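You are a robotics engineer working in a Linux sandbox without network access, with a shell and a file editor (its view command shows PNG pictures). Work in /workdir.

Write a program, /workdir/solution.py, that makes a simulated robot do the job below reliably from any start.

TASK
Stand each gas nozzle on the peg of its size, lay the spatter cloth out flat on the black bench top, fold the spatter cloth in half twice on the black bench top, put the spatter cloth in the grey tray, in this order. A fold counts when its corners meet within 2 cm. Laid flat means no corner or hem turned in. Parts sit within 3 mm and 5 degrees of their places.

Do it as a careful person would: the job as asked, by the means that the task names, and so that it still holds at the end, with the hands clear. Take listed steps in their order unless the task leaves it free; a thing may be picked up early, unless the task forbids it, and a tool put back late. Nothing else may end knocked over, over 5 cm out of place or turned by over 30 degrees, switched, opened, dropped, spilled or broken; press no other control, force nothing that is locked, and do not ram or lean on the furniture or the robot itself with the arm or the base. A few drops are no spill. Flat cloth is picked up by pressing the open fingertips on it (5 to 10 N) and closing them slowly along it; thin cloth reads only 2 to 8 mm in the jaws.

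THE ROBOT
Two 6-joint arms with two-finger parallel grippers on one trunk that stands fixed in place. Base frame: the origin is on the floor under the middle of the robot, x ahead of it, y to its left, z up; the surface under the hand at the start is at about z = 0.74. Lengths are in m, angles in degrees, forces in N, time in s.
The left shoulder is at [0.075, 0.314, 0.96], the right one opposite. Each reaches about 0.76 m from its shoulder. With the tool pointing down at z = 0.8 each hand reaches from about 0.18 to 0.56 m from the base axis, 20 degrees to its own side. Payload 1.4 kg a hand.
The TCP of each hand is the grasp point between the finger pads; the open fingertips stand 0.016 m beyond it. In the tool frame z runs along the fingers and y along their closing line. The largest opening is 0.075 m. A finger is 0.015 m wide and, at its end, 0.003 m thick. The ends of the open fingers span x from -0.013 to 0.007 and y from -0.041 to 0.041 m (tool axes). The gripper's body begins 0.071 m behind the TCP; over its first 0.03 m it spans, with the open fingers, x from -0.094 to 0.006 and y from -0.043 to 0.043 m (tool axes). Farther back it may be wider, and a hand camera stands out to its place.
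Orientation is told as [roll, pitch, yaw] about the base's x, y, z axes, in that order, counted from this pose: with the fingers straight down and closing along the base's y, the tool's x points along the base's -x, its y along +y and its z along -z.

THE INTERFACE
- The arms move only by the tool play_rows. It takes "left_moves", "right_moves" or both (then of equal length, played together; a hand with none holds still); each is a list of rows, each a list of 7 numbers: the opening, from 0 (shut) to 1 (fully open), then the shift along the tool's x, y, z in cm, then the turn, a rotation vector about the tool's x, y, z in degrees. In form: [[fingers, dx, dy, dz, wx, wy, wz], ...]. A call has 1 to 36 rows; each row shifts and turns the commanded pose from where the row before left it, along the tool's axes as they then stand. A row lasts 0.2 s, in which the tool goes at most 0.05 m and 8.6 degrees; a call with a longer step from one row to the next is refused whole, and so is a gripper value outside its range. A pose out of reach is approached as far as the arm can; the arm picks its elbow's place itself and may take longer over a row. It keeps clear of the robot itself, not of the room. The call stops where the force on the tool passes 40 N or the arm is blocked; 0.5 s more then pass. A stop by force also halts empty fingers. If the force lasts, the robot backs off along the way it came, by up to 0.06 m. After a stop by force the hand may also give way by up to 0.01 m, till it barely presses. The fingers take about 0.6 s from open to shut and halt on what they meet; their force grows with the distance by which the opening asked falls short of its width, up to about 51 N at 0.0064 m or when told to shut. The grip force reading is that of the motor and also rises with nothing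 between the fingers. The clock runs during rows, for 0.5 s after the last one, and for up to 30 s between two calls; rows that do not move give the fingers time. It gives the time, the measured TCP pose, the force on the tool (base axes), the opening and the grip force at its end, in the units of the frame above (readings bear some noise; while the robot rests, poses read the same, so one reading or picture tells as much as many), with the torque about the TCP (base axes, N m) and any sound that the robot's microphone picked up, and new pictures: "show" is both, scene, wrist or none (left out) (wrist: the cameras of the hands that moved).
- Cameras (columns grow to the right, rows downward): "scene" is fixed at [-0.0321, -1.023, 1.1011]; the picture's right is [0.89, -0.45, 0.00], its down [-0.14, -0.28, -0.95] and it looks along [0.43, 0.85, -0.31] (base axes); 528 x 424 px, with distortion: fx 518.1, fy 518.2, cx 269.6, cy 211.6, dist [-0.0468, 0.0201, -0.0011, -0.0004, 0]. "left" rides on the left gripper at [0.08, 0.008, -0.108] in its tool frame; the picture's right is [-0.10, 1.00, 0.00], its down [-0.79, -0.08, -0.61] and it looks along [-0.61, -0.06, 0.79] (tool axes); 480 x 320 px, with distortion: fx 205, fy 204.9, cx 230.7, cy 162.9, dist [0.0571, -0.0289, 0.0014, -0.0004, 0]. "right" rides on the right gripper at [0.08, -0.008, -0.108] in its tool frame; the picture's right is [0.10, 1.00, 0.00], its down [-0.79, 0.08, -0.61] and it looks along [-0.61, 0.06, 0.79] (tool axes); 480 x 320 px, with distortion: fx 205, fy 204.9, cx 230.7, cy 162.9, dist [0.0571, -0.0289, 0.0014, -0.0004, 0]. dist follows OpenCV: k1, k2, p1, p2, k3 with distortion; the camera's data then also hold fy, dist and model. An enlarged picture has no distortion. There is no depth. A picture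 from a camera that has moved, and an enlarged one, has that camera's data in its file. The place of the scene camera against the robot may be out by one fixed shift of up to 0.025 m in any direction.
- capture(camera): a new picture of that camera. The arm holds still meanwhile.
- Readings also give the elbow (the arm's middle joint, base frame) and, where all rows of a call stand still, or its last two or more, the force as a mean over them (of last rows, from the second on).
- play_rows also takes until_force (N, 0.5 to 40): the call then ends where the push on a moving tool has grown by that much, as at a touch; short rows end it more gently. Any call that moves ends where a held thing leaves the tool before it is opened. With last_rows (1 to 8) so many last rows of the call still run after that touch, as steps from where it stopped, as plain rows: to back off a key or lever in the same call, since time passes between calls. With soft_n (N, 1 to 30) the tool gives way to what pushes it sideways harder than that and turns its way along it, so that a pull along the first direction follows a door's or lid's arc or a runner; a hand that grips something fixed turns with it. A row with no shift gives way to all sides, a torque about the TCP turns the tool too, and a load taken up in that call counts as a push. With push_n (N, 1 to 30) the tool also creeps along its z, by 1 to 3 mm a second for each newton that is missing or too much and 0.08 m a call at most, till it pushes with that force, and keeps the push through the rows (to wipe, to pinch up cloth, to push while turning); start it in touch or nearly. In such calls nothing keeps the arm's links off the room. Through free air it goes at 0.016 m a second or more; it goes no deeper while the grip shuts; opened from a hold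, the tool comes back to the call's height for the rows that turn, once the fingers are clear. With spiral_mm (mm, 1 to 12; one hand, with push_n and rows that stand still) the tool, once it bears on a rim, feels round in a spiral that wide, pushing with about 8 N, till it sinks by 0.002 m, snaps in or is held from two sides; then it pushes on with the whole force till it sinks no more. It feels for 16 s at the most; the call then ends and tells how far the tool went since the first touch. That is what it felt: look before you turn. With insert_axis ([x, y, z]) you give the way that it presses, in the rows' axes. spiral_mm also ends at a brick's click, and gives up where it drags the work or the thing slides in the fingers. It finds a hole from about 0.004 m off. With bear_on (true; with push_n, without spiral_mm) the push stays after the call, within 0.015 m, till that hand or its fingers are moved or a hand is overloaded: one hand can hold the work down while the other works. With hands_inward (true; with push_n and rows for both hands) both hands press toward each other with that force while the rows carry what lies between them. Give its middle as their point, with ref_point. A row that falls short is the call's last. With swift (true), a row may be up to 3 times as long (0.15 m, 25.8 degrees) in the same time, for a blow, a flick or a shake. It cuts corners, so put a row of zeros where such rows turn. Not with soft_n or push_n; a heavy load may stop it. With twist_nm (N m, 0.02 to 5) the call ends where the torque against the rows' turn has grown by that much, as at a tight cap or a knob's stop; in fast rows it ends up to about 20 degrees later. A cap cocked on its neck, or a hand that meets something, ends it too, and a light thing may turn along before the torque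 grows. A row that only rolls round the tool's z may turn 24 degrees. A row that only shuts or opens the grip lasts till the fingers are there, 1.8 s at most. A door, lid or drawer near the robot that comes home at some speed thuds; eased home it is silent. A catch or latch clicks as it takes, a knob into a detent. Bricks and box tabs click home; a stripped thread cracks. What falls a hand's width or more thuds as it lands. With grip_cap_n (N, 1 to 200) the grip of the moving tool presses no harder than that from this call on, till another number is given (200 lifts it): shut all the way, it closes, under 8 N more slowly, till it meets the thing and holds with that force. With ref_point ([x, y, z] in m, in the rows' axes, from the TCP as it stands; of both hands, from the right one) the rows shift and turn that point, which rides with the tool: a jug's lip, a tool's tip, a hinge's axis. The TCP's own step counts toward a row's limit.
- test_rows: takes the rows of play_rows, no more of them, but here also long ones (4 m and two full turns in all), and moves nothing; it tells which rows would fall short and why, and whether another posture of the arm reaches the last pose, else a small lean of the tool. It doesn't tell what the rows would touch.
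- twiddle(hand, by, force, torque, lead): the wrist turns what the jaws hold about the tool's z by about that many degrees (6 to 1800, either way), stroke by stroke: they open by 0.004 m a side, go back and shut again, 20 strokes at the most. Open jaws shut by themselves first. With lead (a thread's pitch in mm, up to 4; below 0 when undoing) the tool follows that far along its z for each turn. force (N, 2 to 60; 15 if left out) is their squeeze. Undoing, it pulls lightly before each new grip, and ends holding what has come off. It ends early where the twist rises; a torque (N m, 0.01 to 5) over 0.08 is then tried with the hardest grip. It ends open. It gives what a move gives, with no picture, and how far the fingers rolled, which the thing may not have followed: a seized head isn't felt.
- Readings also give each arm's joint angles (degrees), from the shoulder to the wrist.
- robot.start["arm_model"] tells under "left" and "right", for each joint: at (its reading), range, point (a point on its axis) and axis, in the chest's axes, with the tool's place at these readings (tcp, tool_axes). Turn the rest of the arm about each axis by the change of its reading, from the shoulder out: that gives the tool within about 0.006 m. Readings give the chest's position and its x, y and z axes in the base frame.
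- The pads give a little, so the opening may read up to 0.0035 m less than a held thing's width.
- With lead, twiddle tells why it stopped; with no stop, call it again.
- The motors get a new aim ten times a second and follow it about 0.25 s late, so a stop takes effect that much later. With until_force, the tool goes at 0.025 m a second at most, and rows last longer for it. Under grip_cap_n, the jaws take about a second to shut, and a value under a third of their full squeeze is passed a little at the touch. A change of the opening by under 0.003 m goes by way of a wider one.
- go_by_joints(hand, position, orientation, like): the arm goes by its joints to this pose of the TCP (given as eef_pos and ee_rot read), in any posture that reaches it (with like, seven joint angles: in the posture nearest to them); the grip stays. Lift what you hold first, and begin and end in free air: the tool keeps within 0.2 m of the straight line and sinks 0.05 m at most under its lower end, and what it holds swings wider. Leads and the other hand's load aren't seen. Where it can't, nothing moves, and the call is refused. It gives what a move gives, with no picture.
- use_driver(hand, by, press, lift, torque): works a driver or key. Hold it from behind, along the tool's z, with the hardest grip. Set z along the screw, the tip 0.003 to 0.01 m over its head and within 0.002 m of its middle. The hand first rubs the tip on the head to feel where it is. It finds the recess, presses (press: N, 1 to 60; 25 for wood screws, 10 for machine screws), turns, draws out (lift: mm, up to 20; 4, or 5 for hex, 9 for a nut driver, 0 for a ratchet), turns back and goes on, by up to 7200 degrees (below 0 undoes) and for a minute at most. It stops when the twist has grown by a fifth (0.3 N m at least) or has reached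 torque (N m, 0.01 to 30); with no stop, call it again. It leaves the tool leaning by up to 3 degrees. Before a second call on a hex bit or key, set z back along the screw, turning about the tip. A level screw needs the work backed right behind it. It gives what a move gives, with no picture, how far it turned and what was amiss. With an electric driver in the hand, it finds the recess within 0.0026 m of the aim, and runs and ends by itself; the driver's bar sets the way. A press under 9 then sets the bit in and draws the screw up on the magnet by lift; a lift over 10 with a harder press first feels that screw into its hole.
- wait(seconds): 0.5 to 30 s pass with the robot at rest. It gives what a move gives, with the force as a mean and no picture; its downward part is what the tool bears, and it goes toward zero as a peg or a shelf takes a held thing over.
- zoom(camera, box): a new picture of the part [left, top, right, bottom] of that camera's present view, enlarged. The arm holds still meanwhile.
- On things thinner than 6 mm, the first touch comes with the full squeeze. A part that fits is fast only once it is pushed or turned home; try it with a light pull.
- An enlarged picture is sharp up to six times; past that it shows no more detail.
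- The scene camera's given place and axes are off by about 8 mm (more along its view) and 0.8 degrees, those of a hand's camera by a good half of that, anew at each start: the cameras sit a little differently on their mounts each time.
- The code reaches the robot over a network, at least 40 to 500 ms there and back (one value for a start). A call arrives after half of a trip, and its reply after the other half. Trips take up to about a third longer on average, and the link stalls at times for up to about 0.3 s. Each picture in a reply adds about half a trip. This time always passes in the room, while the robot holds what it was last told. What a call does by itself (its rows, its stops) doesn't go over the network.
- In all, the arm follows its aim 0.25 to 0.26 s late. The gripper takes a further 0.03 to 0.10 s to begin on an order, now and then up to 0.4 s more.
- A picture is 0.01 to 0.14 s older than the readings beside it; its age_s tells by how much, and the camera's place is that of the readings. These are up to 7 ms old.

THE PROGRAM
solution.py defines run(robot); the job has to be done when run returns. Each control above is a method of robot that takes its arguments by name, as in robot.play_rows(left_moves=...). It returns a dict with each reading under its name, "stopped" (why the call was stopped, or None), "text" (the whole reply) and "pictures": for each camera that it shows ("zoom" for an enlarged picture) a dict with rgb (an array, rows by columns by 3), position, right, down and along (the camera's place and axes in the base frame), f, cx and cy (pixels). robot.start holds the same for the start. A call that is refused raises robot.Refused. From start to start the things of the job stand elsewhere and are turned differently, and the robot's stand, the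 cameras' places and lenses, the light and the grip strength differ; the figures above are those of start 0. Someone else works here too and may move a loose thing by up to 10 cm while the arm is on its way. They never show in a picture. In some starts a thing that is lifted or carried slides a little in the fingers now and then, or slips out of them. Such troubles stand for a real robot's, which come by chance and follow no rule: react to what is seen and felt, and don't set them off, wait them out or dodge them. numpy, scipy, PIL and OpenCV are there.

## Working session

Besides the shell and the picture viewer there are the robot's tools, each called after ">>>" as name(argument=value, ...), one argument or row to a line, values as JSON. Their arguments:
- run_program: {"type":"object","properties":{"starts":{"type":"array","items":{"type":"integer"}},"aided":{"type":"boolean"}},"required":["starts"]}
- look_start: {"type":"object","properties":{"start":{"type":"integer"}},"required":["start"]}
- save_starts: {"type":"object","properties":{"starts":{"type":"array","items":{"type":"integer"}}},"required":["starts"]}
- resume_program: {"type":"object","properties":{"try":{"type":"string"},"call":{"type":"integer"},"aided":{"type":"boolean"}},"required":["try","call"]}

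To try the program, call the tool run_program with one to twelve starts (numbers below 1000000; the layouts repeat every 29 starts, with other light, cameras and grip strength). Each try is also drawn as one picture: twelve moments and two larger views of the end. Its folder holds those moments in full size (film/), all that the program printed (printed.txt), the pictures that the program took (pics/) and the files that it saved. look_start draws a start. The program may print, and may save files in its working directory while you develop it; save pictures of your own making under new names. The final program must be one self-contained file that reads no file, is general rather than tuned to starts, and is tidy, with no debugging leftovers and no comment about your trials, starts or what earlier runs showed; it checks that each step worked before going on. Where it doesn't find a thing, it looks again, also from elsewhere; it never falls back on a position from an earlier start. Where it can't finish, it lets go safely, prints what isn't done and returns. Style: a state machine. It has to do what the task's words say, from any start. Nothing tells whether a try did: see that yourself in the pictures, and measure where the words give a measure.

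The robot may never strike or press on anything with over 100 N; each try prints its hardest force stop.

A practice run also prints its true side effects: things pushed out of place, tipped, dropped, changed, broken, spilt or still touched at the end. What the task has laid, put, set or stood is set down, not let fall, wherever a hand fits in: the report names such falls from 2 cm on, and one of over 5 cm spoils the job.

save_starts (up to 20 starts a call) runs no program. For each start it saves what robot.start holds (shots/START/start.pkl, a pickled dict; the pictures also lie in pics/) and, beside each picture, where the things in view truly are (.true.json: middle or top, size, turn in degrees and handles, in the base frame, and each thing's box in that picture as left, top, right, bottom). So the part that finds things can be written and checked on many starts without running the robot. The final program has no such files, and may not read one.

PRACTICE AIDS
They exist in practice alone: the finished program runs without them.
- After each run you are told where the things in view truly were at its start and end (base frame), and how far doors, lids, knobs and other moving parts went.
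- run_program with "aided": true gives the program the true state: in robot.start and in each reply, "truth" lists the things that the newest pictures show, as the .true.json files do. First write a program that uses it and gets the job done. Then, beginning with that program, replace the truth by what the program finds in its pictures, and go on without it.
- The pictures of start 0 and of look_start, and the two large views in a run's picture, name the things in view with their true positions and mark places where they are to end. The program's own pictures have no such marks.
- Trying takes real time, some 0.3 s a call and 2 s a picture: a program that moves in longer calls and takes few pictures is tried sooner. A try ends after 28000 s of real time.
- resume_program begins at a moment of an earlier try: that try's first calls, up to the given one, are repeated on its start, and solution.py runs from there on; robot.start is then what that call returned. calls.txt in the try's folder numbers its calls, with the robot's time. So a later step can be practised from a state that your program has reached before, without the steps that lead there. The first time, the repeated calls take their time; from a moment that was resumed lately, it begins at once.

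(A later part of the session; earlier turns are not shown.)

```bash
cd /workdir; cat src/40_hands.py src/50_survey.py src/60_nozzles.py
```

```text
# ---------------------------------------------------------------- handling cloth

STILL = [0.0] * 6


class Hands:
    """One or two arms that move in step."""

    def __init__(self, *arms):
        self.arms, self.link = arms, arms[0].link

    def follow(self, legs, grip, step=0.03, **options):
        """Goes through legs of one pose for each arm."""
        counts, last = [], [arm.pose() for arm in self.arms]
        for leg in legs:
            counts.append(max(row_count(np.subtract(p, p0), turn_vector(R0.T @ R), step)
                              for (p0, R0), (p, R) in zip(last, leg)))
            last = leg
        return self.link.play({arm: arm.rows([(*leg[k], grip) for leg in legs], counts=counts)
                               for k, arm in enumerate(self.arms)}, **options)

    def go(self, legs, grip, step=0.03):
        """Like follow, but makes sure that the hands get there."""
        for _ in range(3):
            stopped = self.follow(legs, grip, step)
            if stopped:
                raise Trouble(f'a move was stopped: {stopped}')
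            gaps = [length(arm.pose()[0] - p) for arm, (p, _) in zip(self.arms, legs[-1])]
            if max(gaps) < 0.025:
                return
            legs = legs[-1:]
        raise Trouble('the hands do not get to their places')

    def hover(self, goals, height, opening):
        """Brings the fingertips over (place, axes), by way of a safe height."""
        ends = [tips_at(place, height, R) for place, R in goals]
        poses, legs = [arm.pose() for arm in self.arms], []
        if max(length((p - end)[:2]) for (p, _), (end, _) in zip(poses, ends)) > 0.06:
            legs.append([(at(p, max(p[2], 0.86)), R) for p, R in poses])
            legs.append([([max(end[0], 0.3), end[1] + 0.02 * arm.side, 0.87], R)
                         for arm, (end, R) in zip(self.arms, ends)])
        self.go(legs + [ends], opening / FULL_OPENING, 0.045)

    def nudge(self, changes, grip, count):
        """Rows that shift and turn each arm's command by a small change (base axes)."""
        moves = {}
        for arm, change in zip(self.arms, changes):
            R = arm.reading()[1]
            moves[arm] = [[grip, *(R.T @ change[:3] * 100 / count),
                           *np.degrees(R.T @ change[3:] / count)]] * count
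        return moves

    def play(self, *parts):
        return self.link.play({arm: sum((part[arm] for part in parts), []) for arm in self.arms})

    def grips(self, values):
        return {arm: [[value, *STILL] for value in values] for arm in self.arms}

    def press(self, goals, opening, force, top):
        """Sets the open fingertips down at (place, axes) so that both bear alike."""
        grip = opening / FULL_OPENING
        slopes = [R[2, 1] for _, R in goals]
        goals = [(place, turn(rolling_axis(R) * arm.roll) @ R)
                 for arm, (place, R) in zip(self.arms, goals)]
        for height, step in ((0.04, 0.03), (0.012, 0.015), (0.012, 0.015)):
            self.follow([[tips_at(place, top + height, R) for place, R in goals]], grip, step)
        gaps = [np.r_[tips_at(place, top, R)[0] - arm.pose()[0], turn_vector(R @ arm.pose()[1].T)]
                for arm, (place, R) in zip(self.arms, goals)]
        presses = [arm.yielding(force) for arm in self.arms]
        self.play(self.nudge(gaps, grip, 4), self.nudge(presses, grip, 6), self.grips([grip] * 2))
        rolls = [0.0] * len(self.arms)
        for _ in range(7):
            changes = []
            for k, arm in enumerate(self.arms):
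                lack, lean = force - arm.value('ft_force')[2], arm.tip_moment()
                uneven = abs(lean) > 0.25 * force * opening and lack < force / 2
                if uneven and rolls[k] is not None:
                    turned = rolls[k] * lean < 0
                    roll = -rolls[k] / 2 if turned else rolls[k] or np.sign(lean) * 0.011
                    rolls[k] = roll if abs(roll) > 0.004 else None
                else:
                    roll = 0.0
                changes.append(arm.yielding(np.clip(lack, -6, 6) * (abs(lack) > 2))
                               + np.r_[0, 0, 0, rolling_axis(arm.pose()[1]) * roll])
            if not np.any(changes):
                break
            self.play(self.nudge(changes, grip, 2), self.grips([grip]))
        for arm, slope in zip(self.arms, slopes):
            arm.roll = float(np.clip(arm.pose()[1][2, 1] - slope, -0.035, 0.035))
        return presses

    def pinch(self, goals, opening, force=8.0, top=0.002):
        """Presses the open fingertips on the cloth and shuts them slowly along it."""
        presses = self.press(goals, opening, force, top)
        count = int(opening / 0.0045)
        grips = np.linspace(opening / FULL_OPENING, 0, count + 1)[1:]
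        self.play(self.grips([*grips, 0.0, 0.0]))
        self.play(self.nudge([-press for press in presses], 0.0, 3))

    def let_go(self, opening=0.04, rise=0.08):
        grip = opening / FULL_OPENING
        self.play(self.grips([grip * share for share in (0.25, 0.5, 0.75, 1, 1)]))
        self.rise(rise, grip)

    def rise(self, height, grip):
        self.follow([[(p + UP * height, R) for p, R in (arm.pose() for arm in self.arms)]], grip, 0.02)

    def set_down(self, top, force):
        """Rows that bring the fingertips down on the cloth to bear with this force."""
        return self.nudge([np.r_[0, 0, BENCH + top - arm.tips()[2], 0, 0, 0] + arm.yielding(force)
                           for arm in self.arms], 0.0, 5)

    def spread(self, opening=0.045):
        """Undoes a pinch: sets the tips down and draws the outer one outward along the bench."""
        count = int(opening / 0.005)
        ways = [arm.pose()[1][:2, 1] * arm.side for arm in self.arms]
        parting = self.nudge([np.r_[way * opening / 2, 0, 0, 0, 0] for way in ways], 0.0, count)
        for arm, rows in parting.items():
            parting[arm] = [[opening / FULL_OPENING * (k + 1) / count, *row[1:]]
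                            for k, row in enumerate(rows)]
        self.play(self.set_down(0.002, 4.0), parting, self.grips([opening / FULL_OPENING] * 2))
        self.rise(0.1, opening / FULL_OPENING)

    def slide(self, legs, top, force=4.0):
        """Presses the shut fingertips on the cloth and takes it through legs of (place, axes)."""
        self.hover(legs[0], 0.06, 0.0)
        for _ in range(2):
            self.follow([[tips_at(place, top + 0.012, R) for place, R in legs[0]]], 0.0, 0.015)
        self.play(self.set_down(top, force), self.grips([0.0] * 2))
        for leg in legs[1:]:
            lacks = [np.clip(force - arm.value('ft_force')[2], -4, 3) for arm in self.arms]
            goals = [tips_at(place, arm.tips()[2] - BENCH, R) for arm, (place, R) in zip(self.arms, leg)]
            extra = [arm.yielding(0.7 * lack) for arm, lack in zip(self.arms, lacks)]
            self.follow([[(p + more[:3], turn(more[3:]) @ R)
                          for (p, R), more in zip(goals, extra)]], 0.0, 0.012)
        self.play(self.nudge([np.r_[0, 0, 0.005, 0, 0, 0] - arm.yielding(force)
                              for arm in self.arms], 0.0, 3))
        self.rise(0.09, 0.0)


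# ---------------------------------------------------------------- the survey

class Survey:
    """Finds the peg strip and learns from it how the hands lie against their readings."""

    FIRST_LOOKS = [(0.33, 0.22, 75), (0.33, 0.40, -75), (0.33, 0.05, 75), (0.40, 0.30, 0),
                   (0.25, 0.45, 0), (0.30, -0.05, 0)]
    # along and across the strip, the camera's distance, the hand's yaw
    LEFT_LOOKS = [(0.0, 0.06, 0.3, 70), (-0.03, 0.08, 0.27, -75), (0.05, 0.0, 0.24, -10),
                  (-0.08, -0.02, 0.22, -40)]
    # the hand's place against the strip's near end, its height and its yaw
    RIGHT_LOOKS = [(0.08, -0.2, 0.93, 75), (0.02, -0.13, 0.86, 20), (0.12, -0.1, 0.88, 45),
                   (0.04, -0.17, 0.92, -30)]

    def __init__(self, left, right):
        self.left, self.right = left, right
        self.calibration, self.views = None, []

    @property
    def strip(self):
        return self.calibration.strip

    def make(self):
        self.right.park()
        self.views = [self.find_strip()]
        for x, y, distance, yaw in self.LEFT_LOOKS:
            self.take(self.left.look_at(self.strip.point(x, y), distance, yaw))
        self.left.park()
        for x, y, z, yaw in self.RIGHT_LOOKS:
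            p = at(self.strip.point(-PLATE[0] / 2) + [x, y, 0], z)
            self.take(self.right.look_from(p, yaw))
        return self.refine()

    def find_strip(self):
        for x, y, yaw in self.FIRST_LOOKS:
            view = self.left.look_from([x, y, 0.97], yaw)
            rough = spot_strip(view)
            if rough is None:
                continue
            ways = [Strip(*rough.pose[:2], rough.pose[2] + half) for half in (0, np.pi)]
            fit, strip = max(((way.search(view, (0.012, 0.04)), way) for way in ways),
                             key=lambda pair: pair[0].hits)
            if fit.share > 0.5 and fit.hits > 60:
                self.calibration = Calibration([self.left, self.right], strip)
                self.calibration.add(view, fit)
                return view
        raise Trouble('the peg strip is not to be seen')

    def take(self, view):
        if view is not None:
            self.views.append(view)
            self.learn(view, (0.008, 0.04))

    def learn(self, view, sigma):
        fit = self.strip.search(view.arm.placed(view), sigma)
        if fit.share > 0.5 and fit.hits > 40:
            self.calibration.add(view, fit)
            return True
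        return False

    def refine(self):
        """Goes through all views again with the cameras' mounts measured."""
        arms = [self.left, self.right]
        for arm in arms:
            arm.find_fingers([view for view in self.views if view.arm is arm])
        self.calibration = Calibration(arms, self.strip)
        found = [self.strip.search(view.arm.placed(view), (0.006, 0.02)) for view in self.views]
        good = [(view, fit) for view, fit in zip(self.views, found)
                if fit.share > 0.5 and fit.hits > 40]
        self.calibration.add_all(good)
        return all(sum(view.arm is arm for view, _ in good) >= 2 for arm in arms)


# ---------------------------------------------------------------- standing the nozzles

def nozzle_grasp(size, foot, R):
    """The TCP that holds the round foot of an upright nozzle just behind the fingertips."""
    height = nozzle_height(size) / 4 + 0.005 * length(R[:2, 2])
    return foot + UP * height - R[:, 2] * (TIP - 0.006)


def nozzle_opening(size, room):
    return 2 * (nozzle_radius(size) + room)


class NozzleWork:
    """Finds the nozzles and stands them on their pegs with one hand."""

    # along and across the strip, the hand's yaw
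    LOOKS = [(-0.09, 0.15, 0), (0.07, 0.17, 60), (0.04, 0.15, -60), (-0.16, 0.26, 45),
             (0.0, 0.33, 60), (0.0, -0.08, -50), (-0.2, 0.02, 0)]
    HOVER = 0.075

    def __init__(self, arm, strip, room):
        self.arm, self.strip, self.room = arm, strip, room
        self.loose, self.seated = {}, set()

    def search(self):
        """Looks round until every nozzle is accounted for."""
        self.loose = {}
        for x, y, yaw in self.LOOKS:
            view = self.arm.look_at(self.strip.point(x, y), 0.3, yaw)
            if view is None:
                continue
            self.room.add(view)
            clearance = self.room.clearances(low_things=False)
            for spot in brown_spots(view):
                known = any(length((spot - other.p)[:2]) < 0.025 for other in self.loose.values())
                if not known and not self.strip.covers(spot) and clearance([spot])[0] > -0.01:
                    nozzle = self.identify(spot)
                    if nozzle is not None and nozzle.size not in self.seated:
                        self.loose[nozzle.size] = nozzle
            if len(self.loose) + len(self.seated) == len(SIZES):
                break

    def identify(self, place, margin=0.04):
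        """The nozzle that an enlarged picture shows near this place, or None."""
        view = self.arm.look([at(place, BENCH + 0.02)], margin)
        spots = [spot for spot in brown_spots(view) if length((spot - place)[:2]) < 0.025]
        if not spots:
            return None
        nozzle = standing_nozzle(view, min(spots, key=lambda spot: length((spot - place)[:2])))
        return nozzle if nozzle.fits else None

    def best_yaw(self, size, foot, tilt, room, liked, clearance):
        """The yaw that keeps the hand clearest of other things there, with that clearance."""
        others = [(other.size, other.p) for other in self.loose.values() if other.size != size]
        others += [(other, self.strip.seat(other)) for other in self.seated]
        body = gripper_points(nozzle_opening(size, room))
        outward, options = heading(foot - self.arm.chain.shoulder), []
        for yaw in outward + np.arange(-100, 101, 10):
            R = pointing(yaw, tilt)
            points = body @ R.T + nozzle_grasp(size, foot, R)
            gaps = [0.012, (clearance(points) + 0.2 * (points[:, 2] - BENCH)).min() - 0.01]
            for other, p in others:
                beside = np.linalg.norm((points - p)[:, :2], axis=1) - nozzle_radius(other)
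                gaps.append(np.maximum(beside, points[:, 2] - p[2] - nozzle_height(other)).min())
            if foot[2] < BENCH + PLATE[2] / 2:
                beside = np.abs((points - self.strip.p) @ self.strip.R) - PLATE * [0.5, 0.5, 1]
                gaps.append(beside.max(1).min())
            options.append((min(gaps) - abs(yaw - liked) * 3e-5, yaw))
        for gap, yaw in sorted(options, reverse=True):
            R = pointing(yaw, tilt)
            p = nozzle_grasp(size, foot, R)
            if self.arm.reaches(p, R) and self.arm.reaches(p + UP * self.HOVER, R):
                return gap, yaw
        return -np.inf, outward

    def plan(self, nozzle):
        """The worth of the best way to move this nozzle, and the hand's axes at both ends."""
        clearance = self.room.clearances(low_things=False)
        seat, plans = self.strip.seat(nozzle.size), []
        for tilt in (0, 10, 20, 28, 35, 41, 46, 49):
            put_gap, put_yaw = self.best_yaw(nozzle.size, seat, tilt, 0.005, 0, clearance)
            if put_gap > -np.inf:
                gap, yaw = self.best_yaw(nozzle.size, nozzle.p, tilt, 0.008, put_yaw, clearance)
                plans.append((min(gap, put_gap, 0.008), pointing(yaw, tilt), pointing(put_yaw, tilt)))
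                if plans[-1][0] >= 0.008:
                    break
        return max(plans, key=lambda plan: plan[0])

    def choose(self):
        """The largest nozzle that can be taken freely, else the one with the most room."""
        options = []
        for size in sorted(self.loose, reverse=True):
            options.append((*self.plan(self.loose[size]), size))
            if options[-1][0] >= 0.008:
                break
        worth, take_R, put_R, size = max(options, key=lambda option: option[0])
        if worth < -0.01:
            raise Trouble('no nozzle can be taken')
        return size, take_R, put_R

    def take(self, size, R):
        """Picks the nozzle up; gives its foot and axis in the tool's axes."""
        arm, opening = self.arm, nozzle_opening(size, 0.008)
        nozzle = self.loose.pop(size)
        above = nozzle_grasp(size, nozzle.p, R) + UP * self.HOVER
        arm.travel(above, R, opening / FULL_OPENING, height=0.84)
        for height in (0.03, 0.0):
            nozzle = self.identify(nozzle.p, 0.03)
            if nozzle is None or nozzle.size != size:
                raise Trouble(f'the {size} mm nozzle is not where it was')
            goal = nozzle_grasp(size, nozzle.p, R) + UP * height
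            arm.move(goal + UP * 0.003, R, step=0.012, tries=1)
        arm.move(goal, R, step=0.005, within=0.002)
        p, R = arm.pose()
        arm.set_grip(0.0, grip_cap_n=self.GRIP)
        if abs(arm.width - 2 * nozzle_radius(size) + 0.001) > 0.003:
            self.release(size)
            raise Trouble(f'the {size} mm nozzle is not in the fingers')
        foot = R.T @ (nozzle.p - p) * [1, 0, 1]
        arm.move(p + UP * self.HOVER, R, step=0.02, tries=1)
        return foot, unit(R.T @ UP * [1, 0, 1])

    GRIP = 200

    def holds(self, size):
        if self.arm.width < 2 * nozzle_radius(size) - 0.008:
            raise Trouble(f'the {size} mm nozzle has slipped out')

    def aim(self, size, foot, axis):
        """The pose that seats the held nozzle, from pictures of the peg and of the fingers."""
        arm = self.arm
        view = arm.look()
        fit = self.strip.fit(view, (0.002, 0.008), (6, 4, 3, 2))
        change = fit.x if fit.share > 0.4 and fit.hits > 30 else np.zeros(6)
        back = turn(change[3:]).T
        top = self.strip.seat(size) + UP * PEG_HEIGHT
        top = view.p + back @ (top - view.p - change[:3])
        p, R = view.tool_p, view.tool_R
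        view = arm.look([p + R @ (foot + axis * 0.015)], 0.028)
        held = Nozzle(view, size, p + R @ foot, R @ axis, [0.001, 0.001, 0.003, 0.03, 0.03, 0.001],
                      (20, 12, 7, 4, 2.5))
        self.seen = fit, held, R.T @ (held.p - p) - foot
        if held.fits:
            foot, axis = R.T @ (held.p - p), R.T @ held.axis
        R = turn(np.cross(R @ axis, back @ UP)) @ R
        return top - UP * PEG_HEIGHT - R @ foot, R

    def put(self, size, R, foot, axis):
        arm = self.arm
        home = self.strip.seat(size) - R @ foot
        arm.travel(home + UP * 0.065, R, height=0.84)
        for _ in range(3):
            self.holds(size)
            arm.move(home + UP * (PEG_HEIGHT + 0.018), R, step=0.015, within=0.004, tries=2)
            self.holds(size)
            home, R = self.aim(size, foot, axis)
            if self.insert(home, R):
                self.release(size)
                return
        self.release(size)
        raise Trouble(f'the {size} mm nozzle does not go on its peg')

    def insert(self, home, R):
        """Lowers the nozzle over the peg; tells whether it went home."""
        arm = self.arm
        for height in (0.01, 0.005, 0.003, 0.003, 0.003, 0.003, 0.003):
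            arm.move(home + UP * (PEG_HEIGHT + height), R, step=0.005, tries=1)
            if height < 0.004 and length((arm.pose()[0] - home)[:2]) < 0.0007:
                break
        for height in (0.009, 0.0, -0.002):
            arm.move(home + UP * height, R, step=0.003, tries=1)
        if (arm.pose()[0] - home)[2] > 0.006:
            arm.play([[0.0, *STILL]] * 3, push_n=10, spiral_mm=4,
                     insert_axis=[float(value) for value in R.T @ -UP])
        return (arm.pose()[0] - home)[2] < 0.006

    def release(self, size):
        grip = nozzle_opening(size, 0.005) / FULL_OPENING
        p, R = self.arm.pose()
        self.arm.set_grip(grip * FULL_OPENING)
        self.arm.move(p + UP * 0.065, R, step=0.015, tries=1)

    def sits(self, size):
        """Whether an enlarged picture shows the right nozzle down on this peg."""
        seat = self.strip.seat(size)
        view = self.arm.look([seat + UP * 0.02], 0.035)
        nozzle = standing_nozzle(view, seat, seat[2], [size])
        self.sat = nozzle
        return nozzle.fits and length(nozzle.p - seat) < 0.006

    def move_one(self):
        size, take_R, put_R = self.choose()
        self.put(size, put_R, *self.take(size, take_R))
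        if not self.sits(size):
            raise Trouble(f'the {size} mm nozzle is not seen on its peg')
        self.seated.add(size)
```

```bash
cd /workdir; cat src/70_cloth.py
```

```text
# ---------------------------------------------------------------- working the cloth

class Pinch:
    """How a corner is taken: the jaws' opening and where they are set against its hems."""

    def __init__(self, opening, along, inward, layers=1):
        self.opening, self.along, self.inward, self.layers = opening, along, inward, layers
        self.top = 0.0015 * layers

    def place(self, corner):
        return corner.inside(self.along, self.inward)

    def goal(self, arm, corner):
        """Both fingertips on the cloth, closing along the first hem."""
        place = self.place(corner)
        return place, arm.tilted(place, wrapped(heading(corner.ways[0]) + 90, 180))

    def find(self, view, guess):
        return guess.on_outline(cloth_edges(view, BENCH + self.top), 0.05)

    def holds(self, arm):
        return arm.width > 0.0009


class FlapPinch(Pinch):
    """For a corner that lies on top of other cloth."""

    def find(self, view, guess):
        return guess.on_cloth(view)


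class EdgePinch(Pinch):
    """One fingertip on the bench and one on the cloth, closing across the first hem."""

    def __init__(self, opening, along, bite, layers=1, tilt=0):
        super().__init__(opening, along, bite - opening / 2, layers)
        self.top, self.tilt = self.top / 2, tilt

    def goal(self, arm, corner):
        place, way = self.place(corner), corner.ways[0]
        inward = across(way) * np.sign(across(way) @ corner.ways[1])
        R = arm.tilted(place, heading(way), self.tilt)
        slope = 2 * self.top / self.opening * np.sign(R[:2, 1] @ inward)
        return place, turn(rolling_axis(R) * slope) @ R

    def holds(self, arm):
        return arm.width > 0.0004 + 0.0025 * (self.layers - 1)


class ClothWork:
    """Lays the cloth flat, folds it and puts it in the tray."""

    HEM = Pinch(0.045, 0.033, 0.013)
    FLAP = FlapPinch(0.045, 0.031, 0.011, layers=2)
    FIRST_FOLD = EdgePinch(0.038, 0.016, 0.022)
    SECOND_FOLD = EdgePinch(0.045, 0.018, 0.027, layers=2, tilt=25)
    PACKET = EdgePinch(0.052, 0.0, 0.035, layers=4)

    def __init__(self, left, right, room):
        self.left, self.right, self.room = left, right, room
        self.arms = (left, right)
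        self.hands = Hands(left, right)
        self.near = max(0.225, room.strip.point(-PLATE[0] / 2)[0] - 0.007)
        self.middle = room.strip.p[1] - 0.275

    # ---- looking

    def look(self, arm, around=None, margin=0.0):
        view = arm.look(around, margin)
        view.hide(self.room.strip.space())
        return view

    def find_tray(self):
        for x, y, yaw in ((0.08, -0.28, -80), (0.0, -0.42, 0), (0.1, -0.1, -80), (0.15, -0.5, -20)):
            view = self.right.look_from([self.near + x, self.middle + y, 1.01], yaw, 0.0)
            self.room.add(view)
            tray = Tray(view)
            if tray.found:
                self.room.tray = tray
                return
        raise Trouble('the tray is not to be seen')

    def overview(self):
        """The cloth's outline as the left camera sees it."""
        self.right.park()
        views = []
        for x, y, yaw in ((0.03, 0.0, 0), (0.12, 0.1, -25), (0.1, -0.08, 20), (0.05, 0.25, -60)):
            self.left.look_from([self.near + x, max(self.middle, -0.06) + y, 0.99], yaw, 0.0)
            views.append(self.look(self.left))
            self.room.add(views[-1])
            outline = Outline(views)
            if outline.found and outline.whole:
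                break
        if not outline.found:
            raise Trouble('the cloth is not to be seen')
        return outline

    def find_corner(self, arm, guess, pinch):
        """The corner as seen from where the hand is, else from the sides."""
        for yaw in (None, -70 * arm.side, 0, 70 * arm.side):
            if yaw is None and not clear_of_stand(arm.camera(), guess.p - [0.02, 0]):
                continue
            if yaw is not None:
                place = [max(guess.p[0], 0.27), guess.p[1] + 0.02 * np.sign(yaw)]
                arm.travel(*arm.stretched(place, 0.11, pointing(yaw)), height=0.86)
            corner = pinch.find(self.look(arm, [at(guess.p, BENCH)], 0.09), guess)
            if corner is not None:
                return corner
        raise Trouble('a corner of the cloth is not where it was')

    # ---- taking hold

    def take(self, corners, pinch):
        """Pinches the cloth at a corner for each arm named; gives the corners as they lay."""
        corners = dict(corners)
        todo = list(corners)
        for attempt in range(3):
            hands = Hands(*todo)
            hands.hover([pinch.goal(arm, corners[arm]) for arm in todo], 0.075, pinch.opening)
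            for arm in todo:
                corners[arm] = self.find_corner(arm, corners[arm], pinch)
            hands.pinch([pinch.goal(arm, corners[arm]) for arm in todo], pinch.opening,
                        8.0 + attempt, pinch.top)
            todo = [arm for arm in todo if not pinch.holds(arm)]
            if not todo:
                return corners
            Hands(*todo).let_go(pinch.opening, 0.04)
        raise Trouble('the fingers get no hold on the cloth')

    def carry(self, hands, legs, step=0.025):
        hands.go(legs, 0.0, step)
        if min(arm.width for arm in hands.arms) < 0.0004:
            raise Trouble('the cloth has slipped out')

    def abreast(self, places, height, axes):
        """Poses with the fingertips over two places, both tilted forward as far as reach asks."""
        for tilt in range(0, 91, 5):
            forward = turn([0, -np.radians(tilt), 0])
            poses = [tips_at(place, height, forward @ R) for place, R in zip(places, axes)]
            if all(arm.reaches(*pose) for arm, pose in zip(self.arms, poses)):
                return poses
        raise Trouble('the hands do not reach far enough')

    # ---- laying flat

    def choose_place(self):
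        """Picks the place for the flat cloth that leaves the most room round it."""
        clearance = self.room.clearances()

        def worth(y):
            sides = round_trip(rectangle((self.near + SHORT / 2 - 0.015, y), 0, SHORT - 0.03, LONG))
            return min(clearance(sides).min(), 0.04) - 0.05 * abs(y)

        self.middle = max(self.room.strip.p[1] - np.arange(0.24, 0.34, 0.004), key=worth)

    def take_turned_hem(self, outline):
        """Takes the free corner and the flap that the other end of its long hem forms."""
        found = outline.long_hem()
        if found is None:
            raise Trouble('the cloth shows no corner')
        free, flap = found
        flap = Corner(flap.p, flap.ways[::-1])
        first, second = self.arms if flap.p[1] > free.p[1] else self.arms[::-1]
        self.take({first: flap}, self.FLAP)
        place, R = first.tips(), first.pose()[1]
        aside = first.stretched(free.inside(0.32, 0.08), 0.12, pointing(heading(rolling_axis(R)) / 2))
        self.carry(Hands(first), [[tips_at(place, 0.045, R)], [aside]], 0.02)
        self.take({second: free}, self.HEM)
        Hands(second).rise(0.06, 0.0)
        return 0.362, [0.035 * (arm is first) for arm in self.arms]

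    def take_near_hem(self, outline):
        self.take(zip(self.arms, outline.corners()), self.HEM)
        return min(0.372, length(self.left.tips() - self.right.tips()) + 0.01), [0.0, 0.0]

    DRAPE = [(0.12, 0.2), (0.22, 0.34), (0.35, 0.34), (0.35, 0.3), (0.22, 0.16), (0.1, 0.05), (0.013, 0.01)]

    def drape(self, span, leads):
        """Lifts the cloth by its near hem till it hangs, and lays it down toward the robot."""
        legs = [self.abreast([(self.near + x + lead * (height < 0.2), self.middle + arm.side * span / 2)
                              for arm, lead in zip(self.arms, leads)],
                             height, [pointing(0)] * 2) for x, height in self.DRAPE]
        self.carry(self.hands, legs[:3], 0.03)
        self.carry(self.hands, legs[3:], 0.02)
        self.hands.spread()

    def lay_flat(self, outline):
        self.choose_place()
        open_out = outline.area > 0.75 * LONG * SHORT
        self.drape(*(self.take_near_hem if open_out else self.take_turned_hem)(outline))

    @staticmethod
    def sides(corners):
        """The lengths of the near, right, far and left side."""
        return np.array([length(corners[k].p - corners[k - 3].p) for k in range(4)])

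    def is_flat(self, outline):
        corners = outline.corners()
        return (np.all(self.sides(corners) > np.array([LONG, SHORT] * 2) - 0.014)
                and max(corner.blunt for corner in corners) < 0.009)

    # ---- folding

    def far_corners(self, guesses, within, layers):
        found = []
        for arm, guess in zip(self.arms, guesses):
            view = self.look(arm, [at(guess.p, BENCH)], 0.03 + within)
            edges = cloth_edges(view, BENCH + 0.0015 * layers)
            found.append(guess.on_outline(edges, within, (0.005, 0.035)) or guess)
        return found

    APEX, SHORT_OF, END_HEIGHT = (0.005, 0.01), 0.005, 0.015

    def fold(self, corners, pinch, depth, draw):
        """Lays the near corners on the far ones; first draws the far ones nearer if asked to."""
        near = self.take(zip(self.arms, corners), pinch)
        far = [corners[3], corners[2]]
        far = [Corner(end.p + near[arm].p - start.p, end.ways)
               for arm, start, end in zip(self.arms, corners, far)]
        starts = [arm.tips()[:2] for arm in self.arms]
        insets = [(start - near[arm].p) @ near[arm].ways[0] for arm, start in zip(self.arms, starts)]
        used = pinch.inward + pinch.opening / 2
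        apex = depth / 2 - used + self.APEX[1]

        def leg(places, height):
            yaw = heading(across(places[1] - places[0]))
            return self.abreast(places, height, [pointing(yaw - 90 * arm.side, pinch.tilt)
                                                 for arm in self.arms])

        def before_far(distance):
            ahead = unit(across(far[1].p - far[0].p))
            return np.array([corner.p - ahead * distance - across(ahead) * inset * arm.side
                             for arm, corner, inset in zip(self.arms, far, insets)])

        starts = np.array(starts)
        top = before_far(depth / 2 - self.APEX[0])
        if draw:
            top = starts + (top - starts) * 0.1
        self.carry(self.hands, [leg(starts + (top - starts) * share, height) for share, height
                                in ((0.03, 0.02), (0.5, 0.55 * apex), (1.0, apex))], 0.02)
        if draw:
            far = [Corner(corner.inside(0, 0.12), corner.ways) for corner in far]
            far = self.far_corners(far, 0.1, pinch.layers)
            self.carry(self.hands, [leg(before_far(depth / 2 - self.APEX[0]), apex)], 0.02)
        far = self.far_corners(far, 0.05, pinch.layers)
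        self.note = dict(used=depth - np.array([(c.p - s) @ -c.ways[1] for c, s in zip(far, starts)]), insets=insets, far=[c.p for c in far])
        rest = depth / 2 - used
        self.carry(self.hands, [leg(before_far(used + 0.75 * rest), 0.85 * apex),
                                leg(before_far(used + 0.045), 0.055)], 0.015)
        far = self.far_corners(far, 0.03, pinch.layers)
        self.note['far2'] = [c.p for c in far]
        end = leg(before_far(used + self.SHORT_OF), self.END_HEIGHT)
        self.carry(self.hands, [end], 0.012)
        self.carry(self.hands, [end], 0.012)
        self.hands.let_go(0.03)

    def turn_round(self, corners):
        """Turns the once folded cloth on the bench till its long side points ahead."""
        clearance = self.room.clearances()
        start = np.mean([corner.p for corner in corners], axis=0)
        start_yaw = heading(corners[1].p + corners[2].p - corners[0].p - corners[3].p)

        def room(middle, yaw):
            return min(clearance(round_trip(rectangle(middle, yaw, LONG, SHORT / 2))).min(), 0.025)

        ends = [(np.array([self.near + 0.02, y]) + direction(yaw) * LONG / 2, yaw)
                for y in self.middle + np.arange(-0.2, 0.1, 0.01) for yaw in range(-15, 16, 5)]
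        end, end_yaw = max(ends, key=lambda o: room(*o) - 4e-4 * abs(o[1]) - 0.03 * abs(o[0][1]))
        offsets = np.mgrid[-4:3, -4:9].reshape(2, -1).T * 0.01
        legs = []
        for share in np.linspace(0, 1, 8):
            middle, yaw = start + (end - start) * share, start_yaw + (end_yaw - start_yaw) * share
            if 0 < share < 1:
                middle = middle + max(offsets, key=lambda o: room(middle + o, yaw) - 0.3 * length(o))
            places = [middle - direction(yaw) * self.SPAN * arm.side for arm in self.arms]
            axes = [arm.leaning(at(place, 0), pointing(yaw + 45 - 45 * arm.side), 20 * share)
                    for arm, place in zip(self.arms, places)]
            legs.append([(place, arm.stretched(place, 0.0, R)[1])
                         for arm, place, R in zip(self.arms, places, axes)])
        self.hands.slide(legs, 0.003)

    SPAN = 0.125

    # ---- into the tray

    def packet(self):
        """The folded cloth's corners as the right camera sees them, starting at its right side."""
        self.left.park()
        tray = self.room.tray
        self.right.look_from(at(tray.p - tray.way * 0.26 - [0.13, 0], 0.96), 0, 0.0)
        outline = Outline([self.look(self.right)], BENCH + 0.005)
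        if not outline.found:
            raise Trouble('the cloth is not to be seen')
        return outline.corners(90)

    def line_up(self, corners):
        """Slides the folded cloth in line with the tray; tells whether that was needed."""
        tray = self.room.tray
        middle = np.mean([corner.p for corner in corners], axis=0)
        edge = (corners[0].p + corners[1].p) / 2
        wanted = (tray.p - edge) @ across(tray.way) / across(tray.way)[0]
        shift = np.clip(wanted, self.near + 0.1 - middle[0], self.near + 0.25 - middle[0])
        if abs(shift) < 0.03:
            return False
        places = np.linspace(middle, middle + [shift, 0], 3) + [0.03 * np.sign(shift), 0]
        R = self.right.tilted(places[places[:, 0].argmax()], 0)
        Hands(self.right).slide([[(place, R)] for place in places], 0.006)
        return True

    def put_in_tray(self, corners):
        """Draws the folded cloth by the middle of its right side low over the tray's rim."""
        arm, tray, pinch = self.right, self.room.tray, self.PACKET
        hands, way = Hands(arm), unit(corners[1].p - corners[0].p)
        edge = Corner((corners[0].p + corners[1].p) / 2, [way, across(way)])
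        for attempt in range(3):
            hands.hover([pinch.goal(arm, edge)], 0.075, pinch.opening)
            edges = cloth_edges(self.look(arm, [at(edge.p, BENCH)], 0.07), BENCH + 0.005)
            along, inward = ((edges - edge.p) @ np.array(edge.ways).T).T
            inward = inward[(np.abs(along) < 0.015) & (np.abs(inward) < 0.05)]
            if len(inward) == 0:
                raise Trouble('the folded cloth is not where it was')
            edge.p = edge.inside(0, np.median(inward))
            hands.pinch([pinch.goal(arm, edge)], pinch.opening, 8.0 + attempt, pinch.top)
            if pinch.holds(arm):
                break
            hands.let_go(pinch.opening, 0.04)
        else:
            raise Trouble('the fingers get no hold on the folded cloth')
        legs = [[tips_at(arm.tips(), 0.035, arm.pose()[1])]]
        legs += [[arm.stretched(tray.p + tray.way * far, height, pointing(tray.yaw))]
                 for far, height in ((-0.16, 0.075), (0.03, 0.08), (0.08, 0.05), (0.08, 0.02))]
        self.carry(hands, legs[:3])
        self.carry(hands, legs[3:], 0.015)
        hands.let_go(0.03, 0.14)
```

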